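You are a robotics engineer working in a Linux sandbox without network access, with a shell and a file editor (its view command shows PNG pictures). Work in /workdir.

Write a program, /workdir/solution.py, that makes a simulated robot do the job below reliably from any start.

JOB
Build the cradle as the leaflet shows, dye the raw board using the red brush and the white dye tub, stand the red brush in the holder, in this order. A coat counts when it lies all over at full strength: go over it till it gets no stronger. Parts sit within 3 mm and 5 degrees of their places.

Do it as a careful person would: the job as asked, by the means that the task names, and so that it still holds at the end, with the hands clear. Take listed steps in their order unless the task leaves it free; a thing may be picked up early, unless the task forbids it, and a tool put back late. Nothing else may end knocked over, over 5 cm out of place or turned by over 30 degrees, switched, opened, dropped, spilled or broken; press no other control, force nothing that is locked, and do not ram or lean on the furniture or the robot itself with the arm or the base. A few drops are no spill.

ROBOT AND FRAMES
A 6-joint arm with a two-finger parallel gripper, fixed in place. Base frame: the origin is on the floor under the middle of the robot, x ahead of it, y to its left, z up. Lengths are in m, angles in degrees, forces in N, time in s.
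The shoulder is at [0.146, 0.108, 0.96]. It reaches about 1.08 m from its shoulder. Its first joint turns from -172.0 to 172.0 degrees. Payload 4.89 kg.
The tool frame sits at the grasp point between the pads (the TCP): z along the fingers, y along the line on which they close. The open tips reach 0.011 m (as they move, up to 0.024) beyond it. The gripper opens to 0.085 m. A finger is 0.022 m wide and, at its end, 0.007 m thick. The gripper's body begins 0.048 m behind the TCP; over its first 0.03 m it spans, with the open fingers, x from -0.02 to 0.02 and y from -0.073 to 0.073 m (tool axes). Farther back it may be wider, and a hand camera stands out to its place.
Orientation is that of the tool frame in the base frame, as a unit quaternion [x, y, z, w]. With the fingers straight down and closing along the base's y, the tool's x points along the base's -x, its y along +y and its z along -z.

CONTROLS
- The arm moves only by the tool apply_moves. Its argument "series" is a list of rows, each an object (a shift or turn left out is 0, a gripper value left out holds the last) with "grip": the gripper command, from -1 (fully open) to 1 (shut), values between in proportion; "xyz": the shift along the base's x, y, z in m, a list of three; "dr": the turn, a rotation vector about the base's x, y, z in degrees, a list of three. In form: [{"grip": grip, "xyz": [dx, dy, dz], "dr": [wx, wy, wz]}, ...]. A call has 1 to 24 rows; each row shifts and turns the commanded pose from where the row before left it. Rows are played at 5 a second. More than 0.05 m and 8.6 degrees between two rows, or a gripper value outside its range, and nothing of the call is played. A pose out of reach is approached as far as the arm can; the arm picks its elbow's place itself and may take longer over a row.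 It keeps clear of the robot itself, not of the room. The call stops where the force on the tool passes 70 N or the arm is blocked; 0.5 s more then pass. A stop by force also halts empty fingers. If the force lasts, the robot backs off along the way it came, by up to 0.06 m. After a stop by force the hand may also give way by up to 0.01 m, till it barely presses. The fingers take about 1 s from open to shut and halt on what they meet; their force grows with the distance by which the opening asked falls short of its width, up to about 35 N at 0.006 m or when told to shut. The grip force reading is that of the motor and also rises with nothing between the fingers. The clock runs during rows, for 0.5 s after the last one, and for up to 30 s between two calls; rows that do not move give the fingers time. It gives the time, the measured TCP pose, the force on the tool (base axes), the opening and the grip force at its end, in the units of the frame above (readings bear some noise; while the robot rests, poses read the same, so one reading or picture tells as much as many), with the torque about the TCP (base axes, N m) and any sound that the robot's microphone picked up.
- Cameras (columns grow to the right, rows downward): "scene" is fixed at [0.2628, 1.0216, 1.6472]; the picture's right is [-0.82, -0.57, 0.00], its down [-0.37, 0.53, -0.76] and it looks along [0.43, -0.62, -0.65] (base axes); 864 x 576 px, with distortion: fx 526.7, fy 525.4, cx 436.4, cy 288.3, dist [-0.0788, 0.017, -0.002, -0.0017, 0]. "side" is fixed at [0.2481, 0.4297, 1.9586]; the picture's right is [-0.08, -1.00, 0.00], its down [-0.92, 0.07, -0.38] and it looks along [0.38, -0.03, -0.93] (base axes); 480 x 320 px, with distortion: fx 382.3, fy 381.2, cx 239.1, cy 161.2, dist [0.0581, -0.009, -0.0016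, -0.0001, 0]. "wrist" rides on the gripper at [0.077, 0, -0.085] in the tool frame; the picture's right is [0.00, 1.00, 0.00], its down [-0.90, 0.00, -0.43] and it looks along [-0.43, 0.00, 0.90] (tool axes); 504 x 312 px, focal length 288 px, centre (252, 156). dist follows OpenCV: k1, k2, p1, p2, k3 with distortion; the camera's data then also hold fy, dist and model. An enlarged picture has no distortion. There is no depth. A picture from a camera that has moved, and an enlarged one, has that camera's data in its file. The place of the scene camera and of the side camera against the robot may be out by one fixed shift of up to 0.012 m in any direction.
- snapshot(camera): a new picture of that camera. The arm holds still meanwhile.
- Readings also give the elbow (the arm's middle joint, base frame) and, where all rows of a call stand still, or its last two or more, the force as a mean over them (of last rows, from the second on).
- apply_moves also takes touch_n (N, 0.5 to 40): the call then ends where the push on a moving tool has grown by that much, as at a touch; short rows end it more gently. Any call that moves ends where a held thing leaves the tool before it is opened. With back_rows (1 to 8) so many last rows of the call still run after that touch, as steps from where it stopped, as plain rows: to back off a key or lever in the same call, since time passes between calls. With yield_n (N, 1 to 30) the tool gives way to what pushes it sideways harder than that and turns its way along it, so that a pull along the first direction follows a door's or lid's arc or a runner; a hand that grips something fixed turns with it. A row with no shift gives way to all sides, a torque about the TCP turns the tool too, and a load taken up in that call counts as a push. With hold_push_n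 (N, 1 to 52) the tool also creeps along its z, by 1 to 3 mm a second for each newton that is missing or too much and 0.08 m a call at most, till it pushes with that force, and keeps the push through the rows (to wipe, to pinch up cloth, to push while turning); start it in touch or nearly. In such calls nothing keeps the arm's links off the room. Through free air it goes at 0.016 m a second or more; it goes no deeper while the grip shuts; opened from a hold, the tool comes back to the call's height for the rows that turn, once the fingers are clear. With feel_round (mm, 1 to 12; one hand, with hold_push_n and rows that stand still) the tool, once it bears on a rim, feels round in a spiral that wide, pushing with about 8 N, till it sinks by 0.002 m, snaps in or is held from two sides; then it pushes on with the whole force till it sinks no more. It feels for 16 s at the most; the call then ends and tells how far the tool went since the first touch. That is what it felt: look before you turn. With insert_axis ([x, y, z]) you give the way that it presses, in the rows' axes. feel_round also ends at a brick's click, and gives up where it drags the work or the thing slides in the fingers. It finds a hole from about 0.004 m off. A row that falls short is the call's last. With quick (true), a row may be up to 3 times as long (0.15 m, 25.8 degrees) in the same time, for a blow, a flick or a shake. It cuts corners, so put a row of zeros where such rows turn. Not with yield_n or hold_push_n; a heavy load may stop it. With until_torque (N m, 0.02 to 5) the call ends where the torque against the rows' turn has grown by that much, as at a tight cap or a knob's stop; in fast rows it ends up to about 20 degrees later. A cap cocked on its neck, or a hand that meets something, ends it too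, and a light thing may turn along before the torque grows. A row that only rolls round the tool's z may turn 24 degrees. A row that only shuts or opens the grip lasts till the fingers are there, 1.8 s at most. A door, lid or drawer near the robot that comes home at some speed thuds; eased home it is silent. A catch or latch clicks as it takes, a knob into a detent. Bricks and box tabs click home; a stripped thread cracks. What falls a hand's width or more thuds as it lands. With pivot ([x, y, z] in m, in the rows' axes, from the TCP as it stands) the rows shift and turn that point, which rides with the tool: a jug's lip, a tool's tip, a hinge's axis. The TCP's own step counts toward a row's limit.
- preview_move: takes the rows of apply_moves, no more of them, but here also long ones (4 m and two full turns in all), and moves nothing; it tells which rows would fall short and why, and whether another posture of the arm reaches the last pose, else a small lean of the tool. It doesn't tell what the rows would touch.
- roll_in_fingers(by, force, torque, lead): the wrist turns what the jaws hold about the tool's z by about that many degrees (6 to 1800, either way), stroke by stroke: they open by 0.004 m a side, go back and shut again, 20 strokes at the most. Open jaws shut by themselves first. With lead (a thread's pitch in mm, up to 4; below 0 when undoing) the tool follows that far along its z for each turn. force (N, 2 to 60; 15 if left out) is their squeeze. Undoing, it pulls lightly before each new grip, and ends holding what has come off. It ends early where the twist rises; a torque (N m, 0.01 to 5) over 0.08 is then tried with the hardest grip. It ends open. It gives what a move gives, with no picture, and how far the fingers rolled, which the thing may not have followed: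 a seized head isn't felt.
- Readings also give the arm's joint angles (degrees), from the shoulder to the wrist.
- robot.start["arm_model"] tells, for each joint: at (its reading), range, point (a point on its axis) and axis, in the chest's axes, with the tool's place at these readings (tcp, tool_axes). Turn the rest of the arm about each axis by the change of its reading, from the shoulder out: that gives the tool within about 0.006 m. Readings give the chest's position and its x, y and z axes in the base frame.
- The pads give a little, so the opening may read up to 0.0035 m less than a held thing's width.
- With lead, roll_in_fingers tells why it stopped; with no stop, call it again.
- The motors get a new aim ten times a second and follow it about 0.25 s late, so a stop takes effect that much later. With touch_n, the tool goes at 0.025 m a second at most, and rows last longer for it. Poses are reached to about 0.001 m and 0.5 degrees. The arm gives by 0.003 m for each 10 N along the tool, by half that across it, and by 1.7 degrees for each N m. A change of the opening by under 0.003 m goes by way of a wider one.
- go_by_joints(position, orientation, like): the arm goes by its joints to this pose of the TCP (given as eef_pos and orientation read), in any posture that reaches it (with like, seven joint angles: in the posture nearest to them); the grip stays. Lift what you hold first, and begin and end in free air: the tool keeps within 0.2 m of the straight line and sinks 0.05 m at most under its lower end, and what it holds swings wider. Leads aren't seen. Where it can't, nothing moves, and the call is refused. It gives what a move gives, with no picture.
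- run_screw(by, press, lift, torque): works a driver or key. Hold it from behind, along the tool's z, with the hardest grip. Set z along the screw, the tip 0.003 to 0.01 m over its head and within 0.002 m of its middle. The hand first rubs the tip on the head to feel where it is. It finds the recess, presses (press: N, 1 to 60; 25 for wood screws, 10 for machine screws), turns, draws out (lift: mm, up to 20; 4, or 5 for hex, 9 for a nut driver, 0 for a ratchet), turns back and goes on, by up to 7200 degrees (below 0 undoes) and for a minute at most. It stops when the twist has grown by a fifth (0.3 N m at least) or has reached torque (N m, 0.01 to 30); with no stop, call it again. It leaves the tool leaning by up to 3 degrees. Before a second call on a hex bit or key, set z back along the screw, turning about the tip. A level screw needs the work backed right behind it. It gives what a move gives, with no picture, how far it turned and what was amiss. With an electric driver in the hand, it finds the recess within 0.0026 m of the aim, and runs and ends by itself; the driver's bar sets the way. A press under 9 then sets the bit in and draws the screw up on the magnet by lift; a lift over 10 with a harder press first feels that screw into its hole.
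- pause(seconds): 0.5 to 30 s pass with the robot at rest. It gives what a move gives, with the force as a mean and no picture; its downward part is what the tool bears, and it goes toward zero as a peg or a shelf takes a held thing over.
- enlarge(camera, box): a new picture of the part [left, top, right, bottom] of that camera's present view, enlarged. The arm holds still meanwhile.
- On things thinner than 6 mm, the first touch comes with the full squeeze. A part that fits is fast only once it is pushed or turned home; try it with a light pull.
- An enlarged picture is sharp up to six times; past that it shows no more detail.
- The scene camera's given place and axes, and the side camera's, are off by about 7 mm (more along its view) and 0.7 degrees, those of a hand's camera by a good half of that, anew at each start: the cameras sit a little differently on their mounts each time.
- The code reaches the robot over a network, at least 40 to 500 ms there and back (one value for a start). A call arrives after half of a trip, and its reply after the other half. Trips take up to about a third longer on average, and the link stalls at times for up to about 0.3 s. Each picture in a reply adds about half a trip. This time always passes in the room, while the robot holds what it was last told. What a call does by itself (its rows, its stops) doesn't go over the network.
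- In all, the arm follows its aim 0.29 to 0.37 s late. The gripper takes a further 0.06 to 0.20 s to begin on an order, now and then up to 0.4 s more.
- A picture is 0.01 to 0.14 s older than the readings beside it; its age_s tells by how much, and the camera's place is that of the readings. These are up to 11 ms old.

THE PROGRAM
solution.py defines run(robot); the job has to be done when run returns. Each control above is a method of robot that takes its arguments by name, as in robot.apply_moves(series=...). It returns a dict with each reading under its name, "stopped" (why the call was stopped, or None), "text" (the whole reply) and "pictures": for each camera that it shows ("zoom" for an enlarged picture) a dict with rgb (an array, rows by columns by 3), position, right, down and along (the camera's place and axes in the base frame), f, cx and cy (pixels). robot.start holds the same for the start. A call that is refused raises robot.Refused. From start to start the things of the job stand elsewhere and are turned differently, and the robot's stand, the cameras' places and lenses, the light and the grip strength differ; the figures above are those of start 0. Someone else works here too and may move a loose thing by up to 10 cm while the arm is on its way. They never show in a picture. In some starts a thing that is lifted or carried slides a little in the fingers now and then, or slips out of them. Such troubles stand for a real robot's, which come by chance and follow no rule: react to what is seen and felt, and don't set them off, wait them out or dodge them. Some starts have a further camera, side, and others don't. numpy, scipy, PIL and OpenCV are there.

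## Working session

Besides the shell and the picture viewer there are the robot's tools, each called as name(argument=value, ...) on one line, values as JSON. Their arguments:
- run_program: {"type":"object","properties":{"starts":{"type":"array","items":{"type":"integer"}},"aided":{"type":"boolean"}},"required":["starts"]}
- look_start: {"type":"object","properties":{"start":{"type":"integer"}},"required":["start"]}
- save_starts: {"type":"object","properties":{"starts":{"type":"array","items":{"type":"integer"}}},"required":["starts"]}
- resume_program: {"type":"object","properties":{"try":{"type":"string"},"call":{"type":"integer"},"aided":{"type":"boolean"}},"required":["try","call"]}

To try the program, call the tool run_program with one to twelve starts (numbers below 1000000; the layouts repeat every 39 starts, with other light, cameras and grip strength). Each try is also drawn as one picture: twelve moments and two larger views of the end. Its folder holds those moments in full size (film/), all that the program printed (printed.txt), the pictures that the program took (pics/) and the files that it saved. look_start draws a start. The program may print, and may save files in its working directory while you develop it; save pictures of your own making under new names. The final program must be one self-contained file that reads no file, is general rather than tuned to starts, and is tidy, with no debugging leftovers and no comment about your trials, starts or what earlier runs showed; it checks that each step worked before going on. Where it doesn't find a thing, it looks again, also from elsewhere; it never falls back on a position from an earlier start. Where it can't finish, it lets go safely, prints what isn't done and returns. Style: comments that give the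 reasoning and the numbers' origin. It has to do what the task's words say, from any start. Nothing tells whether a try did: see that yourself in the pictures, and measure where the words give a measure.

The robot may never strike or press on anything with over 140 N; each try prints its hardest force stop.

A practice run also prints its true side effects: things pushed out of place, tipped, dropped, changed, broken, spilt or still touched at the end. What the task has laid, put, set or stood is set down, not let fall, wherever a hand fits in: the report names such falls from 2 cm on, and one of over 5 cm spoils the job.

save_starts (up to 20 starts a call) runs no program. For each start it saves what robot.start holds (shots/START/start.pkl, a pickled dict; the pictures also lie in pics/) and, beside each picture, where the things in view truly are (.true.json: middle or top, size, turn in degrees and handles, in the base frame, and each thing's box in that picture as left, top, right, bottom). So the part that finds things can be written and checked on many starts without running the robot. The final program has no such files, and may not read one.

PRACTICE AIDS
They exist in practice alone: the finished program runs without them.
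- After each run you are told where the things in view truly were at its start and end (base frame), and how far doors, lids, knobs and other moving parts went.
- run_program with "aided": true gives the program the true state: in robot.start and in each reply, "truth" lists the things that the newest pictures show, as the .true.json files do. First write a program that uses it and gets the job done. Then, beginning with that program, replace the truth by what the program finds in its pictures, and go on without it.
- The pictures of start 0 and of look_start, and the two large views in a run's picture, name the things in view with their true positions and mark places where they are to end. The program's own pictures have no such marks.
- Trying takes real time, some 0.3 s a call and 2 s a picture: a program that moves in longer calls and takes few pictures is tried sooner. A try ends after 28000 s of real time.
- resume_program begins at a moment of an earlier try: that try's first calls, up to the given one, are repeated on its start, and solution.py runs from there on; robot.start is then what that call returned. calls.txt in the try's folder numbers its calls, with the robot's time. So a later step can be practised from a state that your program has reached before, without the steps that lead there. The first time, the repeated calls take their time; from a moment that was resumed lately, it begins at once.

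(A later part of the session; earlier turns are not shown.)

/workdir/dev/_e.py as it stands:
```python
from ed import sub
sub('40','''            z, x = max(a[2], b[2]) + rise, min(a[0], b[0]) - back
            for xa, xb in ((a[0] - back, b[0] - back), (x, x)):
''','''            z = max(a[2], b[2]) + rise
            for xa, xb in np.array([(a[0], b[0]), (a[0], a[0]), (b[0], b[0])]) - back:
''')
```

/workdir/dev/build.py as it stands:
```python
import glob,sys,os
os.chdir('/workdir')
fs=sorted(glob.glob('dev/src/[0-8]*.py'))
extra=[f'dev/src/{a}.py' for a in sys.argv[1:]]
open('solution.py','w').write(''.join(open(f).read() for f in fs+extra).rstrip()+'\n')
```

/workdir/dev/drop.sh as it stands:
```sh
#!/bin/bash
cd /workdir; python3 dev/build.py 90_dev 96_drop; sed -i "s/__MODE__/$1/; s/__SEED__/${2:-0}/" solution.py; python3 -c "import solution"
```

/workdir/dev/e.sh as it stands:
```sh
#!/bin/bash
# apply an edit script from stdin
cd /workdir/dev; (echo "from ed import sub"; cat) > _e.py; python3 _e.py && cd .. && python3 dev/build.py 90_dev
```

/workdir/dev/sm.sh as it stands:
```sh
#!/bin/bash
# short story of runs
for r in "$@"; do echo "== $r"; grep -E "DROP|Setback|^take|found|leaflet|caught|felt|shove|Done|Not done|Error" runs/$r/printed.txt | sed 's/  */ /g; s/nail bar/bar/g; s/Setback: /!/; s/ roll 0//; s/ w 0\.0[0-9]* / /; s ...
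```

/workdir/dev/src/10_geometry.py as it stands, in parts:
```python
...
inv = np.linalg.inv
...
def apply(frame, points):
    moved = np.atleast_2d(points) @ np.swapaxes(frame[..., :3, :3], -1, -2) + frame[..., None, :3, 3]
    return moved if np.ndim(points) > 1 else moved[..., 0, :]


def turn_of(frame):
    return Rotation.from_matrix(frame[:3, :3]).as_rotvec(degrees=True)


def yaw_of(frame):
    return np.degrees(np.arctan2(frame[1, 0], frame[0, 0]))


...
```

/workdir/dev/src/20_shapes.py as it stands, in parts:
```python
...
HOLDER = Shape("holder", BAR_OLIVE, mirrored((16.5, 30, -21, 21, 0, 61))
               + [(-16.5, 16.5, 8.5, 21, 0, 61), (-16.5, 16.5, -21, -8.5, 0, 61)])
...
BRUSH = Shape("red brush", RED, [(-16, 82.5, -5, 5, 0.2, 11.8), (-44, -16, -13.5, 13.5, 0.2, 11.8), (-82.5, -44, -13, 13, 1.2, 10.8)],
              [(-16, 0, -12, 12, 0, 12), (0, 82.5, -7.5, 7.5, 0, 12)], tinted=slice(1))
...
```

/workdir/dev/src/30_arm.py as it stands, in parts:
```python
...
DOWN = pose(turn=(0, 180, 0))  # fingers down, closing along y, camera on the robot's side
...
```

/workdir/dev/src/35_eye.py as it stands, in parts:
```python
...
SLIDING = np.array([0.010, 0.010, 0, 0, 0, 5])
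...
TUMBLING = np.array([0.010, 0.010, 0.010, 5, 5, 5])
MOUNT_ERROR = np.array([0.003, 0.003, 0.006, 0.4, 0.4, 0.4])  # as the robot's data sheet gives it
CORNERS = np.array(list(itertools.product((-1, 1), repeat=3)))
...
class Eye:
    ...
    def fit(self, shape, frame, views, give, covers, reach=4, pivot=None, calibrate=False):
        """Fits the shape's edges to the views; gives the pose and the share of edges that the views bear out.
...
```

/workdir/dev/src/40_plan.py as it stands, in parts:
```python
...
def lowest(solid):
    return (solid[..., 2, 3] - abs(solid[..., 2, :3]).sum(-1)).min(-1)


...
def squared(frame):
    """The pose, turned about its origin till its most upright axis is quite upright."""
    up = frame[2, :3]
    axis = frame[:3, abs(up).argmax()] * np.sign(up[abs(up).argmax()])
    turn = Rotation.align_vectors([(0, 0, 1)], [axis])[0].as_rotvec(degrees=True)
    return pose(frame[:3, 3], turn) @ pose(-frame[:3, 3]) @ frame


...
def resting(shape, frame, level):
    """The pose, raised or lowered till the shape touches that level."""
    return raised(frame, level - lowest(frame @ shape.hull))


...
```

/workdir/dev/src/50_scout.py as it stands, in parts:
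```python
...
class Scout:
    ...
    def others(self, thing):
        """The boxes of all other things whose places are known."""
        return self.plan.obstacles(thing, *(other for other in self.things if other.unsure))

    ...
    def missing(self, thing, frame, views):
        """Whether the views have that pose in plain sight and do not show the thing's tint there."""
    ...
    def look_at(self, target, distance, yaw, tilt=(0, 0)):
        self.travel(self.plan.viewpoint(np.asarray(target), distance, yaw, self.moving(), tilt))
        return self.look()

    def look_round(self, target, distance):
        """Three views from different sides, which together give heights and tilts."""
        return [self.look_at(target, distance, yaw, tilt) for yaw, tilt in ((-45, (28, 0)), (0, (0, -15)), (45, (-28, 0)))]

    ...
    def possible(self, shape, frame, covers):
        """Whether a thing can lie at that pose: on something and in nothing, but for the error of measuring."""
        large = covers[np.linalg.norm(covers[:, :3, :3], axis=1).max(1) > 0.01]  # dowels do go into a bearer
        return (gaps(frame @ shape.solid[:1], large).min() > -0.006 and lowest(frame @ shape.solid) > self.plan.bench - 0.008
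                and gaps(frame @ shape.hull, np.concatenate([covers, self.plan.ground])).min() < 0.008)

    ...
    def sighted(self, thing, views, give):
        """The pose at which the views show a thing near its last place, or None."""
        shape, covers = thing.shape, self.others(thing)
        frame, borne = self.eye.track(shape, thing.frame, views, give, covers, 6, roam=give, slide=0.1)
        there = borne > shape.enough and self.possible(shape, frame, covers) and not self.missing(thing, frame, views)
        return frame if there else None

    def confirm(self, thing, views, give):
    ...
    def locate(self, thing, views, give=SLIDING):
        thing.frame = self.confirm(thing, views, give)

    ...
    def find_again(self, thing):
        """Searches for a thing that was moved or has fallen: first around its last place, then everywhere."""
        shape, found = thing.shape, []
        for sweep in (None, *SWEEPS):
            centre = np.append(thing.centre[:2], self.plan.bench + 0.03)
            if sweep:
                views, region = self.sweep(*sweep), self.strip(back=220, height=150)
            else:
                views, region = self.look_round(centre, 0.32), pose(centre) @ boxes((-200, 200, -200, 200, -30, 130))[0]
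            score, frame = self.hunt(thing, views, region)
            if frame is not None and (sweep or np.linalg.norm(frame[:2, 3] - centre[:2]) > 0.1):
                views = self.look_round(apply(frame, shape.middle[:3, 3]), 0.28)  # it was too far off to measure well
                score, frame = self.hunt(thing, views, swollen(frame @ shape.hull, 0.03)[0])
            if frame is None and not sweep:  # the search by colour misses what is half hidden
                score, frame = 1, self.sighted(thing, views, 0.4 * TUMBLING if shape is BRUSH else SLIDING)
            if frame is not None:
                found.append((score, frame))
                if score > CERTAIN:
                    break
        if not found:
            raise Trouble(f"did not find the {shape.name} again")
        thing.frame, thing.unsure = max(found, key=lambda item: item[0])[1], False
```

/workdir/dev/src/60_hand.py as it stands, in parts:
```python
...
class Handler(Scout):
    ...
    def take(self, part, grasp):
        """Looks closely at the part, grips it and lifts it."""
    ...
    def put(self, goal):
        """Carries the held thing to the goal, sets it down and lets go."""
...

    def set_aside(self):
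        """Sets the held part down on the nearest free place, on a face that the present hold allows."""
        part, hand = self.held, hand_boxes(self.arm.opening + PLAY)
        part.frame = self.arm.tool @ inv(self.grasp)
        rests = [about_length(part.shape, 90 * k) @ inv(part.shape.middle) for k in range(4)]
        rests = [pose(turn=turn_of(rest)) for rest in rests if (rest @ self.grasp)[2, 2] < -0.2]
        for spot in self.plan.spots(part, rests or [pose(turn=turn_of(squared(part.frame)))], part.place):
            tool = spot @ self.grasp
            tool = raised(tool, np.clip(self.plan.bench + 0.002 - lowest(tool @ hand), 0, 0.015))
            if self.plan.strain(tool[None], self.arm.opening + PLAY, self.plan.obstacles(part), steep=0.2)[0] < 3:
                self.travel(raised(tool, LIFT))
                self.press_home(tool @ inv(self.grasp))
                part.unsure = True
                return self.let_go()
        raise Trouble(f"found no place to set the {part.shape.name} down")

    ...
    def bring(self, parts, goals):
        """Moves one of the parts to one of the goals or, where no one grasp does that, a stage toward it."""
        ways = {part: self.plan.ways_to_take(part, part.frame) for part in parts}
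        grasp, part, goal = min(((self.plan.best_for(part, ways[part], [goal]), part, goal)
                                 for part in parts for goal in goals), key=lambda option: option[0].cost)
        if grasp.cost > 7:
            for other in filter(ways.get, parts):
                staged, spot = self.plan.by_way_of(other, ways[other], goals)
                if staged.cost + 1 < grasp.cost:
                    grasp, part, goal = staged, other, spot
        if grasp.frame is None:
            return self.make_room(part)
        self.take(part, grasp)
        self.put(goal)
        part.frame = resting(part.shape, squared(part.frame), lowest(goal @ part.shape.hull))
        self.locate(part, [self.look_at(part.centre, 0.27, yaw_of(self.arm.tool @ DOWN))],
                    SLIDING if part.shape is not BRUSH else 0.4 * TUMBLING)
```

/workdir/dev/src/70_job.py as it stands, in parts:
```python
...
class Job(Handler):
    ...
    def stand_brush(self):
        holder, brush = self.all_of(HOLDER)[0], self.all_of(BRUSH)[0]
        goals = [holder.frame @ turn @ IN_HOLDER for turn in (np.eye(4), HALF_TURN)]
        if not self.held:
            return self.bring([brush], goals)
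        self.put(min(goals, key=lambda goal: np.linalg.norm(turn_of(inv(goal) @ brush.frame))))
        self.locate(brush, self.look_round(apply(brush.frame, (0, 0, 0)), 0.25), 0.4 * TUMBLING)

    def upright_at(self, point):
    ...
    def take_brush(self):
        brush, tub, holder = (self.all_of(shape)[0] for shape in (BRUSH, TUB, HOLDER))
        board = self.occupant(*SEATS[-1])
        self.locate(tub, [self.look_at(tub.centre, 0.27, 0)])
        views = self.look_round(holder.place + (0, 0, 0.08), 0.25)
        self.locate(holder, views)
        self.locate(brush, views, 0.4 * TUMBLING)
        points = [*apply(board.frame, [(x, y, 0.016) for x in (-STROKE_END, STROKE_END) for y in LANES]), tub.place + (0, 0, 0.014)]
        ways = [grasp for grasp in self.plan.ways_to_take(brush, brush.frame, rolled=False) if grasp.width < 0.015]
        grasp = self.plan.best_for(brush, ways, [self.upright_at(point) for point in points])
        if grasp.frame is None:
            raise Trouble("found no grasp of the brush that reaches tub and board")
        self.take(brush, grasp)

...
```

run_program(starts=[23,9,12,3,5,14,17,20], aided=true)

```text
start 23: the program ran to its end; ended at 1072 s after 512 calls; force stops 0; side effects: none; picture: runs/026_start23/film.png
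truly, at the start (base frame, m): notched bearer middle [0.759, 0.541, 0.812], turned -92.0 degrees; short nail bar middle [0.753, -0.007, 0.818], turned 20.0 degrees; notched bearer middle [0.821, 0.57, 0.812], turned 84.0 degrees; short nail bar middle [0.887, -0.121, 0.818], turned -88.0 degrees; raw board middle [0.759, 0.282, 0.808], turned -74.0 degrees; red brush middle [0.928, -0.015, 0.886], turned -90.0 degrees; white dye tub middle [0.871, 0.08, 0.828], turned -112.0 degrees; holder top [0.928, -0.015, 0.804], turned -90.0 degrees
truly, at the end (base frame, m): notched bearer middle [0.759, 0.541, 0.812], turned -92.0 degrees; short nail bar middle [0.753, -0.007, 0.818], turned 20.0 degrees; notched bearer middle [0.821, 0.57, 0.812], turned 84.0 degrees; short nail bar middle [0.887, -0.121, 0.818], turned -88.0 degrees; raw board middle [0.759, 0.282, 0.808], turned -75.0 degrees; red brush middle [0.928, -0.011, 0.886], turned 90.0 degrees; white dye tub middle [0.871, 0.08, 0.828], turned -112.0 degrees; holder top [0.928, -0.015, 0.804], turned -90.0 degrees
 -1.9] tilt 113/113
   hold #82 q0.64 moved [0.1 1.1 0.1] [ 0.   0.9 -0.2] red brush err [-0.4 -2.1 -2.1] tilt 115/114
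   hold #83 q0.80 moved [-0.9 -1.7  0.8] [-0.   0.4  0.2] red brush err [-0.8 -1.7 -1.7] tilt 1/1
   pressed left -1.1 off [0.6 0.6] F [-1.24  0.68  4.81]
   seat True left -1.1 F [-1.24  0.68  4.81]
   sight #84/1 q0.65 red brush err [ 0.4 -0.4 12.9] tilt 3/3
take red brush t=1028.5 cost 0.0 roll 0 w 0.012 at [50. -1.  6.] z [ 0.31 -0.   -0.95]
   sight #85/1 q0.31 red brush NONE red brush err [ 0.4 -0.4 12.9] tilt 3/3
Setback: the red brush is not where it was
find_again red brush [ 0.929 -0.017  0.899] # 86
   found q0.44 [ 0.928 -0.019  0.886] red brush err [ 0.2 -1.8 -0.5] tilt 3/3
Done: cradle built, board dyed, brush in its holder.
cpu 183 clock 1072.0 pictures 89

start 9: the program ran to its end; ended at 960 s after 487 calls; force stops 0; side effects: none; picture: runs/026_start9/film.png
truly, at the start (base frame, m): notched bearer middle [0.66, 0.572, 0.812], turned -91.0 degrees; short nail bar middle [0.653, -0.024, 0.818], turned 177.0 degrees; notched bearer middle [0.709, 0.555, 0.812], turned -89.0 degrees; short nail bar middle [0.731, 0.024, 0.818], turned -14.0 degrees; raw board middle [0.646, 0.216, 0.808], turned -90.0 degrees; red brush middle [0.828, -0.065, 0.886], turned -90.0 degrees; white dye tub middle [0.841, 0.051, 0.828], turned -77.0 degrees; holder top [0.828, -0.065, 0.804], turned -90.0 degrees
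truly, at the end (base frame, m): notched bearer middle [0.66, 0.572, 0.812], turned -91.0 degrees; short nail bar middle [0.653, -0.024, 0.818], turned 177.0 degrees; notched bearer middle [0.709, 0.555, 0.812], turned -89.0 degrees; short nail bar middle [0.731, 0.024, 0.818], turned -14.0 degrees; raw board middle [0.646, 0.216, 0.808], turned -90.0 degrees; red brush middle [0.828, -0.069, 0.886], turned -90.0 degrees; white dye tub middle [0.84, 0.051, 0.828], turned -77.0 degrees; holder top [0.828, -0.065, 0.804], turned -90.0 degrees
: it slipped out of the fingers
find_again red brush [0.815 0.058 0.963] # 77
   found q0.37 [0.808 0.029 0.855] red brush err [ 1.3  1.6 -1. ] tilt 65/66
take red brush t=845.7 cost 1.2 roll 0 w 0.016 at [50.  0.  7.] z [ 0.62  0.46 -0.64]
   sight #80/1 q0.73 red brush err [ 1.3  1.3 -1. ] tilt 65/66
   sight #81/1 q0.75 red brush err [ 0.9  1.3 -1. ] tilt 65/66
   hold #82 q0.83 moved [2.3 0.3 1.2] [ 0.  -0.9  0. ] red brush err [ 0.5 -0.3  1.8] tilt 65/66
   hold #83 q0.84 moved [0.7 0.8 0.8] [-0.   0.3 -0.1] red brush err [1.1 1.5 1.4] tilt 0/1
   pressed left 1.5 off [0.6 0.1] F [ 0.55 -0.31  5.28]
   seat True left 1.5 F [ 0.55 -0.31  5.28]
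   sight #84/1 q0.67 red brush err [1.3 1.8 1. ] tilt 2/3
Done: cradle built, board dyed, brush in its holder.
cpu 142 clock 960.2 pictures 85

start 12: the program ran to its end; ended at 1561 s after 541 calls; force stops 0; side effects: np brush on the floor; picture: runs/026_start12/film.png
truly, at the start (base frame, m): notched bearer middle [0.754, 0.478, 0.812], turned -97.0 degrees; short nail bar middle [0.747, -0.188, 0.818], turned 10.0 degrees; notched bearer middle [0.815, 0.481, 0.812], turned -87.0 degrees; short nail bar middle [0.846, -0.145, 0.818], turned -142.0 degrees; raw board middle [0.78, 0.075, 0.808], turned -69.0 degrees; red brush middle [0.928, -0.115, 0.886], turned -90.0 degrees; white dye tub middle [0.768, 0.265, 0.828], turned 169.0 degrees; holder top [0.928, -0.115, 0.804], turned -90.0 degrees
truly, at the end (base frame, m): notched bearer middle [0.754, 0.478, 0.812], turned -97.0 degrees; short nail bar middle [0.747, -0.188, 0.818], turned 10.0 degrees; notched bearer middle [0.815, 0.481, 0.812], turned -87.0 degrees; short nail bar middle [0.846, -0.145, 0.818], turned -142.0 degrees; raw board middle [0.78, 0.075, 0.808], turned -69.0 degrees; red brush middle [0.694, 0.454, 0.006], turned -154.0 degrees; white dye tub middle [0.768, 0.265, 0.828], turned 169.0 degrees; holder top [0.928, -0.115, 0.804], turned -90.0 degrees
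315 0.964] # 163
   sight #165/3 q0.23 red brush NONE red brush err [  62.8 -145.2  958. ] tilt 0/90
Setback: did not find the red brush again
Traceback (most recent call last):
  File "solution.py", line 1702, in run
    try: _run(robot)
         ~~~~^^^^^^^
  File "solution.py", line 1638, in run
    undone = job.work()
  File "solution.py", line 1609, in work
    if self.step():
       ~~~~~~~~~^^
  File "solution.py", line 1673, in wrapped
    b=before(self,*a,**k) if before else None; r=f(self,*a,**k)
      ~~~~~~^^^^^^^^^^^^^
  File "solution.py", line 1684, in _limit
    if s.arm.reading['clock']>LIMIT[0]: raise RuntimeError('dev time limit')
                                        ^^^^^^^^^^^^^^^^^^^^^^^^^^^^^^^^^^^^
RuntimeError: dev time limit

cpu 553 clock 1561.1 pictures 176

start 3: the program ran to its end; ended at 1025 s after 507 calls; force stops 0; side effects: none; picture: runs/026_start3/film.png
truly, at the start (base frame, m): notched bearer middle [0.593, 0.53, 0.812], turned -96.0 degrees; short nail bar middle [0.619, -0.135, 0.818], turned -6.0 degrees; notched bearer middle [0.664, 0.59, 0.812], turned 87.0 degrees; short nail bar middle [0.706, -0.164, 0.818], turned 172.0 degrees; raw board middle [0.631, 0.241, 0.808], turned -92.0 degrees; red brush middle [0.778, -0.065, 0.886], turned -90.0 degrees; white dye tub middle [0.699, 0.027, 0.828], turned 144.0 degrees; holder top [0.778, -0.065, 0.804], turned -90.0 degrees
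truly, at the end (base frame, m): notched bearer middle [0.593, 0.53, 0.812], turned -96.0 degrees; short nail bar middle [0.619, -0.135, 0.818], turned -6.0 degrees; notched bearer middle [0.664, 0.59, 0.812], turned 87.0 degrees; short nail bar middle [0.706, -0.164, 0.818], turned 172.0 degrees; raw board middle [0.631, 0.241, 0.808], turned -92.0 degrees; red brush middle [0.778, -0.067, 0.886], turned -90.0 degrees; white dye tub middle [0.7, 0.027, 0.828], turned 144.0 degrees; holder top [0.778, -0.065, 0.804], turned -90.0 degrees
sh err [-8.1  0.9 29.1] tilt 2/3
   sight #76/1 q0.51 red brush err [-8.5  1.  29.1] tilt 2/3
Setback: the red brush lies otherwise than was planned for
take red brush t=929.1 cost 0.1 roll 0 w 0.012 at [50.  1.  6.] z [-0.25  0.14 -0.96]
   sight #77/1 q0.68 red brush err [-5.4  0.4 29.1] tilt 2/3
   sight #78/1 q0.55 red brush err [-4.  -1.2 29.1] tilt 2/3
   hold #79 q0.74 moved [-3.4 -0.5  1. ] [-0.   0.3 -0.5] red brush err [-3.7  1.3 26.8] tilt 2/3
   hold #80 q0.74 moved [-31.3   3.5  -0.7] [0.  0.1 0.1] red brush err [-0.2 -0.3 -5.1] tilt 1/2
   pressed left -4.2 off [ 0.6 -0.6] F [-0.31  0.7   4.62]
   seat True left -4.2 F [-0.31  0.7   4.62]
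   sight #81/1 q0.91 red brush err [ 0.9  0.  -0.5]
Done: cradle built, board dyed, brush in its holder.
cpu 160 clock 1024.4 pictures 82

start 5: the program ran to its end; ended at 1165 s after 523 calls; force stops 0; side effects: none; picture: runs/026_start5/film.png
truly, at the start (base frame, m): notched bearer middle [0.699, 0.462, 0.812], turned -95.0 degrees; short nail bar middle [0.731, -0.079, 0.818], turned 178.0 degrees; notched bearer middle [0.759, 0.496, 0.812], turned 94.0 degrees; short nail bar middle [0.812, -0.266, 0.818], turned 70.0 degrees; raw board middle [0.723, 0.136, 0.808], turned -97.0 degrees; red brush middle [0.878, -0.165, 0.886], turned -90.0 degrees; white dye tub middle [0.866, -0.069, 0.828], turned 91.0 degrees; holder top [0.878, -0.165, 0.804], turned -90.0 degrees
truly, at the end (base frame, m): notched bearer middle [0.699, 0.462, 0.812], turned -95.0 degrees; short nail bar middle [0.715, -0.143, 0.818], turned 177.0 degrees; notched bearer middle [0.759, 0.496, 0.812], turned 94.0 degrees; short nail bar middle [0.812, -0.266, 0.818], turned 70.0 degrees; raw board middle [0.723, 0.136, 0.808], turned -97.0 degrees; red brush middle [0.879, -0.165, 0.886], turned 90.0 degrees; white dye tub middle [0.866, -0.069, 0.828], turned 91.0 degrees; holder top [0.878, -0.165, 0.804], turned -90.0 degrees
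[0. 0.] t 1025.2
Setback: it slipped out of the fingers
find_again red brush [ 0.868 -0.075  0.9  ] # 81
   found q0.60 [ 0.868 -0.076  0.883] red brush err [ 1.6  0.2 -3.1]
take red brush t=1048.4 cost 0.0 roll 0 w 0.012 at [50. -1.  6.] z [ 0.26 -0.   -0.97]
   sight #84/1 q0.77 red brush err [ 3.2  0.  -3.1]
   sight #85/1 q0.67 red brush err [ 3.7  0.4 -3.1]
   hold #86 q0.76 moved [ 5.  -1.6 -0.1] [0.  0.  1.8] red brush err [1.3 0.1 1.4] tilt 2/0
   hold #87 q0.83 moved [-1.2  0.9  0. ] [-0.  -0.1 -0.9] red brush err [2.5 0.  0.8] tilt 1/2
   pressed left 0.4 off [0.6 0.3] F [-0.07  0.69  3.77]
   seat True left 0.4 F [-0.07  0.69  3.77]
   sight #88/1 q0.92 red brush err [ 3.4 -0.1 -0.5] tilt 2/0
Done: cradle built, board dyed, brush in its holder.
cpu 169 clock 1165.1 pictures 89

start 14: the program ran to its end; ended at 1156 s after 573 calls; force stops 0; side effects: none; picture: runs/026_start14/film.png
truly, at the start (base frame, m): notched bearer middle [0.7, 0.588, 0.812], turned 85.0 degrees; short nail bar middle [0.767, -0.106, 0.818], turned -153.0 degrees; notched bearer middle [0.76, 0.592, 0.812], turned -92.0 degrees; short nail bar middle [0.731, 0.105, 0.818], turned 17.0 degrees; raw board middle [0.724, 0.311, 0.808], turned -85.0 degrees; red brush middle [0.878, -0.015, 0.886], turned -90.0 degrees; white dye tub middle [0.844, 0.099, 0.828], turned -178.0 degrees
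truly, at the end (base frame, m): notched bearer middle [0.7, 0.588, 0.812], turned 85.0 degrees; short nail bar middle [0.767, -0.106, 0.818], turned -153.0 degrees; notched bearer middle [0.76, 0.592, 0.812], turned -92.0 degrees; short nail bar middle [0.731, 0.105, 0.818], turned 17.0 degrees; raw board middle [0.724, 0.311, 0.808], turned -85.0 degrees; red brush middle [0.879, -0.019, 0.886], turned -90.0 degrees; white dye tub middle [0.843, 0.101, 0.828], turned -178.0 degrees; holder top [0.878, -0.015, 0.804], turned -90.0 degrees
 [ 0.3 -0.5] F [-0.09  1.17  4.23]
   seat True left 0.2 F [-0.09  1.17  4.23]
   sight #83/1 q0.87 red brush err [-0.4  1.6 -1.7] tilt 90/90
take red brush t=1066.9 cost 3.3 roll 0 w 0.016 at [76.  0. 29.] z [ 0.4  -0.4  -0.82]
   sight #84/1 q0.88 red brush err [-0.6  1.8 -1.7] tilt 90/90
   sight #85/1 q0.68 red brush err [-0.7  1.6 -1.7] tilt 90/90
   hold #86 q0.58 moved [0.  0.5 2.6] [ 0.1 -0.  -0.1] red brush err [-0.3  1.   0.7] tilt 90/90
   hold #87 q0.65 moved [-1.7  0.3 -4.4] [ 0.  -2.6  0.2] red brush err [-1.1 -1.4 -0.7] tilt 3/4
   pressed left -0.9 off [0.  0.2] F [-0.32 -1.07  3.94]
   seat True left -0.9 F [-0.32 -1.07  3.94]
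   sight #88/1 q0.74 red brush err [-0.3  2.1  1.1] tilt 1/4
Done: cradle built, board dyed, brush in its holder.
cpu 160 clock 1155.9 pictures 89

start 17: the program ran to its end; ended at 1186 s after 596 calls; force stops 0; side effects: none; picture: runs/026_start17/film.png
truly, at the start (base frame, m): notched bearer middle [0.646, 0.591, 0.812], turned 95.0 degrees; short nail bar middle [0.697, 0.069, 0.818], turned -160.0 degrees; notched bearer middle [0.725, 0.608, 0.812], turned -89.0 degrees; short nail bar middle [0.795, -0.097, 0.818], turned -72.0 degrees; raw board middle [0.67, 0.3, 0.808], turned -102.0 degrees; red brush middle [0.828, -0.015, 0.886], turned -90.0 degrees; white dye tub middle [0.835, 0.084, 0.828], turned 12.0 degrees; holder top [0.828, -0.015, 0.804], turned -90.0 degrees
truly, at the end (base frame, m): notched bearer middle [0.646, 0.591, 0.812], turned 95.0 degrees; short nail bar middle [0.697, 0.069, 0.818], turned -160.0 degrees; notched bearer middle [0.725, 0.608, 0.812], turned -89.0 degrees; short nail bar middle [0.795, -0.097, 0.818], turned -72.0 degrees; raw board middle [0.67, 0.3, 0.808], turned -102.0 degrees; red brush middle [0.829, -0.011, 0.886], turned -87.0 degrees; white dye tub middle [0.835, 0.084, 0.828], turned 12.0 degrees; holder top [0.828, -0.015, 0.804], turned -90.0 degrees
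fingers
find_again red brush [0.832 0.153 0.814] # 92
   found q0.34 [0.83  0.155 0.819] red brush err [-0.6  0.1 -1.3] tilt 84/84
take red brush t=1067.0 cost 6.1 roll -15 w 0.016 at [ 32.  -0. -17.] z [-0.37 -0.16 -0.91]
   sight #95/1 q0.74 red brush err [-0.5  0.2 -1.3] tilt 84/84
   sight #96/1 q0.63 red brush err [-0.7  0.3 -1.3] tilt 84/84
   hold #97 q0.69 moved [-0.1 -2.4 -5.8] [ 0.1 -0.5  0.6] red brush err [-1.4  1.7  2.5] tilt 84/89
   hold #98 q0.73 moved [-0.1  0.2 -1.1] [-0.  -1.2  0.2] red brush err [-1.1 -4.2 -0.4] tilt 1/5
   pressed left -0.3 off [ 0.1 -0. ] F [ 0.23 -0.56  4.47]
   seat True left -0.3 F [ 0.23 -0.56  4.47]
   sight #99/1 q0.73 red brush err [-0.5 -1.4 -0.8] tilt 1/5
Done: cradle built, board dyed, brush in its holder.
cpu 190 clock 1186.2 pictures 100

start 20: the program ran to its end; ended at 1535 s after 910 calls; force stops 0; side effects: none; picture: runs/026_start20/film.png
truly, at the start (base frame, m): notched bearer middle [0.648, 0.43, 0.812], turned -98.0 degrees; short nail bar middle [0.643, -0.059, 0.818], turned -1.0 degrees; notched bearer middle [0.723, 0.483, 0.812], turned -87.0 degrees; short nail bar middle [0.738, -0.038, 0.818], turned 32.0 degrees; raw board middle [0.667, 0.171, 0.808], turned -88.0 degrees; red brush middle [0.828, -0.115, 0.886], turned -90.0 degrees; white dye tub middle [0.855, -0.009, 0.828], turned 91.0 degrees; holder top [0.828, -0.115, 0.804], turned -90.0 degrees
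truly, at the end (base frame, m): notched bearer middle [0.648, 0.43, 0.812], turned -98.0 degrees; short nail bar middle [0.643, -0.059, 0.818], turned -1.0 degrees; notched bearer middle [0.723, 0.483, 0.812], turned -87.0 degrees; short nail bar middle [0.738, -0.038, 0.818], turned 32.0 degrees; raw board middle [0.667, 0.171, 0.808], turned -88.0 degrees; red brush middle [0.806, -0.191, 0.806], turned 0.0 degrees; white dye tub middle [0.854, -0.009, 0.828], turned 91.0 degrees; holder top [0.828, -0.115, 0.804], turned -90.0 degrees; dyed maple slat middle [0.96, -0.195, 0.828], turned -89.0 degrees
 seat False left 59.0 F [1.  1.3 3. ]
Setback: the red brush would not go into its place
   pressed left 1.2 off [ 0.2 -0. ] F [0.46 0.42 2.36]
Traceback (most recent call last):
  File "solution.py", line 1702, in run
    try: _run(robot)
         ~~~~^^^^^^^
  File "solution.py", line 1638, in run
    undone = job.work()
  File "solution.py", line 1609, in work
    if self.step():
       ~~~~~~~~~^^
  File "solution.py", line 1673, in wrapped
    b=before(self,*a,**k) if before else None; r=f(self,*a,**k)
      ~~~~~~^^^^^^^^^^^^^
  File "solution.py", line 1684, in _limit
    if s.arm.reading['clock']>LIMIT[0]: raise RuntimeError('dev time limit')
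                                        ^^^^^^^^^^^^^^^^^^^^^^^^^^^^^^^^^^^^
RuntimeError: dev time limit

cpu 147 clock 1535.3 pictures 86
```

```bash
cd /workdir; W=110 N=70 dev/sm.sh 026_start12 026_start20 026_start3 026_start23; for s in 9 5 14 17; do echo $s $(grep -c DROP runs/026_start$s/printed.txt) $(grep Setback runs/026_start$s/printed.txt | grep -v slipped | sort | uniq -c); done
```

```text
== 026_start12
 leaflet [361.5 34.6 0. ] -90.5 
take red brush t=77.6 cost 0.2 at [50. -2. 6.] z [ 0.44 0.01 -0.9 ]
DROP tub 80 [-26. 0.] t 119.1
!slip
 found q0.40 [0.732 0.287 0.856] red brush err [ 1.1 -0.2 -2. ] tilt 70/70
take red brush t=143.2 cost 1.6 at [50. 0. 8.] z [ 0.58 -0.39 -0.71]
take red brush t=255.6 cost 0.2 at [50. -2. 6.] z [ 0.44 0.04 -0.9 ]
DROP tub 36 [0. 0.] t 300.1
!slip
 found q0.66 [0.772 0.271 0.883] red brush err [ 0.7 0.1 -2.8]
take red brush t=322.6 cost 0.0 at [50. 1. 6.] z [ 0.26 -0. -0.97]
take red brush t=438.4 cost 0.3 at [50. 2. 6.] z [ 0.44 0.01 -0.9 ]
DROP tub 80 [-13. 43.] t 483.7
!slip
!did not find the red brush again
 if s.arm.reading['clock']>LIMIT[0]: raise RuntimeError('dev time limit')
RuntimeError: dev time limit
== 026_start20
 leaflet [360.8 35.6 0. ] -90.2 
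take red brush t=78.1 cost 0.3 at [50. -2. 6.] z [ 0.43 0. -0.9 ]
DROP tub 23 [0. 0.] t 132.9
!slip
 found q0.72 [ 0.855 -0.001 0.882] red brush err [ 0.2 -0.3 -3.5]
take red brush t=155.7 cost 0.0 at [50. 1. 6.] z [ 0.26 -0. -0.97]
take red brush t=274.2 cost 0.3 at [50. 2. 6.] z [ 0.43 -0. -0.9 ]
DROP tub 80 [18. 11.] t 312.8
!slip
 found q0.45 [0.892 0.004 0.869] red brush err [-0.6 -0.1 -0.9] tilt 66/66
take red brush t=337.3 cost 2.3 at [32. 21. 6.] z [-0.07 -0.1 -0.99]
!the holder is not where it was
 found q0.34 [ 0.819 -0.125 0.8 ] holder 
take red brush t=558.7 cost 0.2 at [50. -1. 6.] z [-0.2 0.1 -0.98]
 felt False at [-0.3 -3.3 -0.2] in 41s
 felt False at [-0.3 -3. -0. ] in 46s
!the red brush would not go into its place
 felt False at [-0.1 -3.5 0.1] in 41s
 felt False at [ 0. -2.9 -0. ] in 41s
!the red brush would not go into its place
!found no place to set the red brush down
DROP tub 80 [20. -5.] t 862.0
!slip
 found q0.53 [ 0.894 -0.008 0.854] red brush err [-0.2 -1. -1.4] tilt 65/66
take red brush t=886.4 cost 3.7 at [32. 0. 29.] z [-0.09 0.02 -1. ]
 felt False at [-0.4 -3.2 -0.1] in 44s
 felt False at [ 0. -2.4 -0. ] in 41s
!the red brush would not go into its place
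 felt False at [ 0.1 -3. 0.1] in 42s
 felt False at [-0.3 -2.8 -0.1] in 42s
!the red brush would not go into its place
 found q0.70 [ 0.804 -0.192 0.8 ] red brush err [-0.3 -0.7 -0. ] tilt 90/90
take red brush t=1217.0 cost 2.3 at [57. 0. 24.] z [ 0.87 0. -0.5 ]
 felt False at [-0.2 -2.6 0.2] in 35s
 felt False at [-0.5 -2.6 -0. ] in 45s
!the red brush would not go into its place
 felt False at [-0.5 -2.9 0.6] in 42s
 felt False at [-0.4 -3.6 -0. ] in 44s
!the red brush would not go into its place
 if s.arm.reading['clock']>LIMIT[0]: raise RuntimeError('dev time limit')
RuntimeError: dev time limit
== 026_start3
 leaflet [360.7 35.7 0. ] -90.3 
take red brush t=77.2 cost 0.3 at [50. -2. 6.] z [ 0.43 -0.01 -0.9 ]
DROP tub 65 [0. 0.] t 130.4
!slip
 found q0.29 [ 0.687 -0.054 0.833] red brush err [ 1.4 -0.6 -2.4] tilt 116/116
take red brush t=156.7 cost 5.1 at [32. 0. 29.] z [ 0.13 0.82 -0.56]
take red brush t=284.5 cost 0.3 at [50. -2. 6.] z [ 0.43 0.02 -0.9 ]
DROP tub 15 [0. 0.] t 340.9
!slip
 found q0.37 [0.699 0.033 0.885] red brush err [ 1.3 -0.9 -1. ]
take red brush t=365.9 cost 0.0 at [50. 1. 6.] z [ 0.26 -0.01 -0.97]
take red brush t=476.5 cost 0.1 at [50. 1. 6.] z [ 0.38 -0.08 -0.92]
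!the red brush is not where it was
 found q0.35 [ 0.78 -0.064 0.885] red brush err [ 0.7 -0.9 -1.5] tilt 3/3
take red brush t=543.8 cost 0.3 at [50. 2. 6.] z [ 0.43 0.02 -0.9 ]
DROP tub 80 [ 1. -18.] t 585.3
!slip
 found q0.65 [0.704 0.015 0.882] red brush err [ 1.7 -0.6 -4. ]
take red brush t=612.2 cost 0.0 at [50. 1. 6.] z [ 0.26 -0.04 -0.97]
take red brush t=741.3 cost 0.3 at [50. 2. 6.] z [ 0.43 -0. -0.91]
DROP tub 80 [30. -5.] t 786.8
!slip
 found q0.36 [0.739 0.01 0.855] red brush err [ 1. -0.7 -2. ] tilt 70/70
take red brush t=813.9 cost 1.7 at [49. 0. 9.] z [-0.52 0.23 -0.82]
take red brush t=907.9 cost 0.0 at [50. 1. 6.] z [-0.29 0.03 -0.96]
!the red brush lies otherwise than was planned for
take red brush t=929.1 cost 0.1 at [50. 1. 6.] z [-0.25 0.14 -0.96]
Done: cradle built, board dyed, brush in its holder.
== 026_start23
 leaflet [361.4 38.8 0. ] -89.8 
take red brush t=78.6 cost 0.3 at [50. -2. 6.] z [ 0.43 -0.02 -0.9 ]
DROP tub 80 [18. -6.] t 130.0
!slip
 found q0.70 [0.943 0.075 0.852] red brush err [-1.3 -1.2 -0.8] tilt 124/124
take red brush t=232.2 cost 3.2 at [ 35. -20. 6.] z [ 0.19 -0.09 -0.98]
take red brush t=321.9 cost 1.6 at [ 54. -20. 6.] z [ 0.45 -0.46 -0.77]
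take red brush t=431.2 cost 0.3 at [50. -2. 6.] z [ 0.43 -0.01 -0.9 ]
DROP tub 34 [0. 0.] t 487.6
!slip
 found q0.60 [0.871 0.084 0.882] red brush err [-0.3 -0.9 -3.8]
take red brush t=510.6 cost 0.0 at [50. 1. 6.] z [ 0.26 -0.01 -0.97]
take red brush t=634.0 cost 0.3 at [50. 2. 6.] z [ 0.44 0.02 -0.9 ]
DROP tub 19 [0. 0.] t 685.4
!slip
 found q0.60 [0.873 0.086 0.882] red brush err [-0.7 -1. -3.8]
take red brush t=708.6 cost 0.0 at [50. 1. 6.] z [ 0.26 -0.01 -0.97]
take red brush t=833.8 cost 0.3 at [50. 2. 6.] z [ 0.43 -0.02 -0.9 ]
DROP tub 80 [-21. 21.] t 882.6
!slip
 found q0.37 [0.841 0.168 0.831] red brush err [ 0.2 -1.2 -1.9] tilt 113/113
take red brush t=908.8 cost 4.5 at [33. 0. 29.] z [ 0.35 -0.78 -0.52]
take red brush t=1028.5 cost 0.0 at [50. -1. 6.] z [ 0.31 -0. -0.95]
!the red brush is not where it was
 found q0.44 [ 0.928 -0.019 0.886] red brush err [ 0.2 -1.8 -0.5] tilt 3/3
Done: cradle built, board dyed, brush in its holder.
9 5
5 5
14 5
17 5
```

```bash
cd /workdir; grep -n -B8 -A6 "holder is not where" runs/026_start20/printed.txt | cut -c1-160; grep -n -A22 "t=813.9" runs/026_start3/printed.txt | cut -c1-160; grep -n -A14 "t=365.9" runs/026_start3/printed.txt | cut -c1-160; grep -h "sight.*holder" runs/02[3-6]*/printed.txt | awk '{print $3}' | sort | uniq -c | tr '\n' ' '; cat dev/t8.py
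```

```text
44-   sight #35/1 q0.89 red brush err [-0.4 -0.3 -0.9] tilt 66/66
45-   hold #36 q0.95 moved [0.8 1.2 0.7] [-0.   0.1  0. ] red brush err [-0.3 -1.1  0.6] tilt 65/66
46-   hold #37 q0.92 moved [-0.   0.2  0.1] [ 0.   0.1 -0.3] red brush err [-0.8 -0.6 -0.9] tilt 0/1
47-   pressed left -0.6 off [-0.4  0.1] F [-0.95 -0.63  4.2 ]
48-   seat True left -0.6 F [-0.95 -0.63  4.2 ]
49-   sight #38/1 q0.59 red brush err [ 5.3 -4.8 -6.9] tilt 3/3
50-   sight #39/1 q0.92 white dye tub err [ 0.1 -0.1 -0. ]
51-   sight #42/3 q0.91 holder NONE holder 
52:Setback: the holder is not where it was
53-find_again holder [ 0.828 -0.115  0.8  ] # 43
54-   found q0.34 [ 0.819 -0.125  0.8  ] holder 
55-take red brush t=558.7 cost 0.2 roll 0 w 0.012 at [50. -1.  6.] z [-0.2   0.1  -0.98]
56-   sight #59/1 q0.67 red brush err [ 5.2 -4.1 -6.9] tilt 3/3
57-   sight #60/1 q0.62 red brush err [ 5.5 -4.  -6.9] tilt 3/3
58-   hold #61 q0.52 moved [-1.  11.6 -0.5] [-0.2 -0.3 -5.5] red brush err [-4.3  1.7 -8.6] tilt 4/3
87:take red brush t=813.9 cost 1.7 roll 0 w 0.016 at [49.  0.  9.] z [-0.52  0.23 -0.82]
88-   sight #70/1 q0.82 red brush err [ 1.2 -0.7 -2. ] tilt 70/70
89-   sight #71/1 q0.72 red brush err [ 0.8 -0.7 -2. ] tilt 70/70
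90-   hold #72 q0.87 moved [ 2.9 -0.4  3.1] [-0.  -1.8 -0. ] red brush err [ 1.4 -1.6  1.9] tilt 68/70
91-   hold #73 q0.84 moved [-1.7  1.5  0.9] [-0.   0.  -0.1] red brush err [1.2 2.1 1. ] tilt 0/2
92-   pressed left 1.6 off [ 0.5 -0.3] F [-0.54  0.37  2.65]
93-   seat True left 1.6 F [-0.54  0.37  2.65]
94-   sight #74/1 q0.69 red brush err [-0.2  0.8 31.6] tilt 2/3
95-take red brush t=907.9 cost 0.0 roll 0 w 0.012 at [50.  1.  6.] z [-0.29  0.03 -0.96]
96-   sight #75/1 q0.50 red brush err [-8.1  0.9 29.1] tilt 2/3
97-   sight #76/1 q0.51 red brush err [-8.5  1.  29.1] tilt 2/3
98-Setback: the red brush lies otherwise than was planned for
99-take red brush t=929.1 cost 0.1 roll 0 w 0.012 at [50.  1.  6.] z [-0.25  0.14 -0.96]
100-   sight #77/1 q0.68 red brush err [-5.4  0.4 29.1] tilt 2/3
101-   sight #78/1 q0.55 red brush err [-4.  -1.2 29.1] tilt 2/3
102-   hold #79 q0.74 moved [-3.4 -0.5  1. ] [-0.   0.3 -0.5] red brush err [-3.7  1.3 26.8] tilt 2/3
103-   hold #80 q0.74 moved [-31.3   3.5  -0.7] [0.  0.1 0.1] red brush err [-0.2 -0.3 -5.1] tilt 1/2
104-   pressed left -4.2 off [ 0.6 -0.6] F [-0.31  0.7   4.62]
105-   seat True left -4.2 F [-0.31  0.7   4.62]
106-   sight #81/1 q0.91 red brush err [ 0.9  0.  -0.5]
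107-Done: cradle built, board dyed, brush in its holder.
108-cpu 160 clock 1024.4 pictures 82
109-                                                                                                                                                            
43:take red brush t=365.9 cost 0.0 roll 0 w 0.012 at [50.  1.  6.] z [ 0.26 -0.01 -0.97]
44-   sight #35/1 q0.85 red brush err [ 1.8 -1.  -1. ]
45-   sight #36/1 q0.84 red brush err [ 1.3 -1.2 -1. ]
46-   hold #37 q0.90 moved [ 1.5 -0.   0.5] [-0.  -0.1  0.2] red brush err [ 0.7 -0.5  0.2]
47-   hold #38 q0.88 moved [-0.4 -0.1 -0.3] [-0.  -0.1  0. ] red brush err [ 0.9 -0.1  0.1]
48-   pressed left 0.6 off [0.3 0.5] F [1.06 0.43 4.85]
49-   seat True left 0.6 F [1.06 0.43 4.85]
50-   sight #39/1 q0.64 red brush err [-2.2 -3.8 45.5] tilt 9/3
51-take red brush t=476.5 cost 0.1 roll 0 w 0.012 at [50.  1.  6.] z [ 0.38 -0.08 -0.92]
52-   sight #40/1 q0.46 red brush err [-3.3 -2.2 45.5] tilt 9/3
53-   sight #41/1 q0.45 red brush NONE red brush err [-3.3 -2.2 45.5] tilt 9/3
54-Setback: the red brush is not where it was
55-find_again red brush [ 0.776 -0.065  0.931] # 42
56-   found q0.35 [ 0.78  -0.064  0.885] red brush err [ 0.7 -0.9 -1.5] tilt 3/3
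57-   sight #45/1 q0.87 white dye tub err [ 1.6 -0.5 -0.5]
      1 q0.81       2 q0.83       1 q0.84       3 q0.85       4 q0.86       4 q0.88       6 q0.89      11 q0.90       4 q0.91       7 q0.92       6 q0.93       6 q0.94       6 q0.95       2 q0.96 # overlay of the fitted outline: green borne out, red not
import sys,time; sys.path[:0]=['.','dev']
from t3 import *
ims=[]
for run,i,fn in eval(sys.argv[1]):
    e=lg.load(run)[i]; j=state(run,e); v=view(j,e,i); V=[v]; cam=v.camera; c=cam[:3,3]+cam[:3,2]*(0.83-cam[2,3])/cam[2,2]
    tool=pose(e['reading']['eef_pos'],Rotation.from_quat(e['reading']['orientation']).as_rotvec(degrees=True))
    if e['held']:
        sh=SH[e['held'][0]]; F=tool@inv(e['held'][1]); t=min(j.all_of(sh),key=lambda t:np.linalg.norm(t.place-F[:3,3])); t.frame=F
        pivot=flat(tool[:3,3],yaw_of(tool@flat((0,0,0),90))-90); give=IN_FINGERS; reach=10
    else:
        near=tool[2,3]<0.93
        t=min(j.all_of(BRUSH,*PARTS),key=lambda t:np.linalg.norm(t.centre-(tool[:3,3]-(0,0,.06) if near else c))); pivot=None; give=SLIDING*(0.2 if near else 1); reach=6
    cov=j.others(t); f,q=j.eye.fit(t.shape,t.frame,V,give,cov,reach,pivot) if fn=="fit" else j.eye.track(t.shape,t.frame,V,give,cov,reach,give if pivot is None else give*ALONG_PADS,0.1 if pivot is None else 0.012,pivot)
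    p,n,fo,s=v.find_edges(t.shape,f,cov,1.5); at=v.project(apply(f,p)); miss=(at*n).sum(1)-fo
    slack=np.maximum(0.8,0.0005*v.focal/np.linalg.norm(apply(f,p)-v.camera[:3,3],axis=1)); b=s*np.exp(-0.5*(miss/slack)**2)
    im=cv2.resize(lg.img(e),None,fx=2,fy=2,interpolation=cv2.INTER_CUBIC)
    for a,x in zip(at,b): cv2.circle(im,tuple(((a+.5)*2).astype(int).tolist()),2,(0,255,0) if x>.5 else (0,0,255),-1)
    ims.append((f'{run} {i} q{q:.2f}',im))
lg.sheet(ims,2,int(sys.argv[2]) if sys.argv[2:] else 700)
```

```bash
cd /workdir; dev/e.sh <<'EOF'
sub('60','''        self.take(part, grasp)
        self.put(goal)
        part.frame = resting(part.shape, squared(part.frame), lowest(goal @ part.shape.hull))
        self.locate(part, [self.look_at(part.centre, 0.27, yaw_of(self.arm.tool @ DOWN))],
                    SLIDING if part.shape is not BRUSH else 0.4 * TUMBLING)
''','''        self.take(part, grasp)
        self.deliver(goal)
''')
sub('60','''    def set_aside(self):''','''    def deliver(self, goal):
        """Puts the held thing at the goal and looks how it has come to rest."""
        part = self.held
        self.put(goal)
        part.frame = resting(part.shape, squared(part.frame), lowest(goal @ part.shape.hull))
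        if part.shape is BRUSH:  # it may lean, which one view does not tell from a change of height
            self.locate(part, self.look_round(part.centre, 0.25), LEANING)
        else:
            self.locate(part, [self.look_at(part.centre, 0.27, yaw_of(self.arm.tool @ DOWN))])

    def set_aside(self):''')
sub('70','''        self.put(min(goals, key=lambda goal: np.linalg.norm(turn_of(inv(goal) @ brush.frame))))
        self.locate(brush, self.look_round(apply(brush.frame, (0, 0, 0)), 0.25), 0.4 * TUMBLING)
''','''        self.deliver(min(goals, key=lambda goal: np.linalg.norm(turn_of(inv(goal) @ brush.frame))))
''')
sub('70','''        self.locate(holder, views)
        self.locate(brush, views, 0.4 * TUMBLING)
''','''        frame, borne = self.eye.fit(HOLDER, holder.frame, views, SLIDING, self.others(holder), 6)
        if borne > HOLDER.enough:  # it is screwed down, so these close views can only make its place more exact
            holder.frame = frame
        self.locate(brush, views, LEANING)
''')
sub('50','''0.4 * TUMBLING if shape is BRUSH''','''LEANING if shape is BRUSH''')
sub('35','''MOUNT_ERROR =''','''LEANING = 0.4 * TUMBLING
MOUNT_ERROR =''')
sub('50','''        there = borne > shape.enough and self.possible(shape, frame, covers) and not self.missing(thing, frame, views)
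        return frame if there else None
''','''        # A plain fit stands even if it collides with where a neighbour is thought to be.
        fits = borne > 0.8 or (borne > shape.enough and self.possible(shape, frame, covers))
        return frame if fits and not self.missing(thing, frame, views) else None
''')
EOF
grep -n "TUMBLING" dev/src/[0-8]*; dev/drop.sh "dict(most=3,part=0.6,brush=0,nodye=1,until=1000)" 11
```

```text
dev/src/35_eye.py:5:TUMBLING = np.array([0.010, 0.010, 0.010, 5, 5, 5])
dev/src/35_eye.py:6:LEANING = 0.4 * TUMBLING
dev/src/50_scout.py:207:        score, frame = self.search(shape, views, region, rests + [ON_TIP] * (shape is BRUSH), TUMBLING, covers)
dev/src/50_scout.py:223:                turned = self.eye.fit(BEARER, turned, views, TUMBLING, covers, reach)[0]
```

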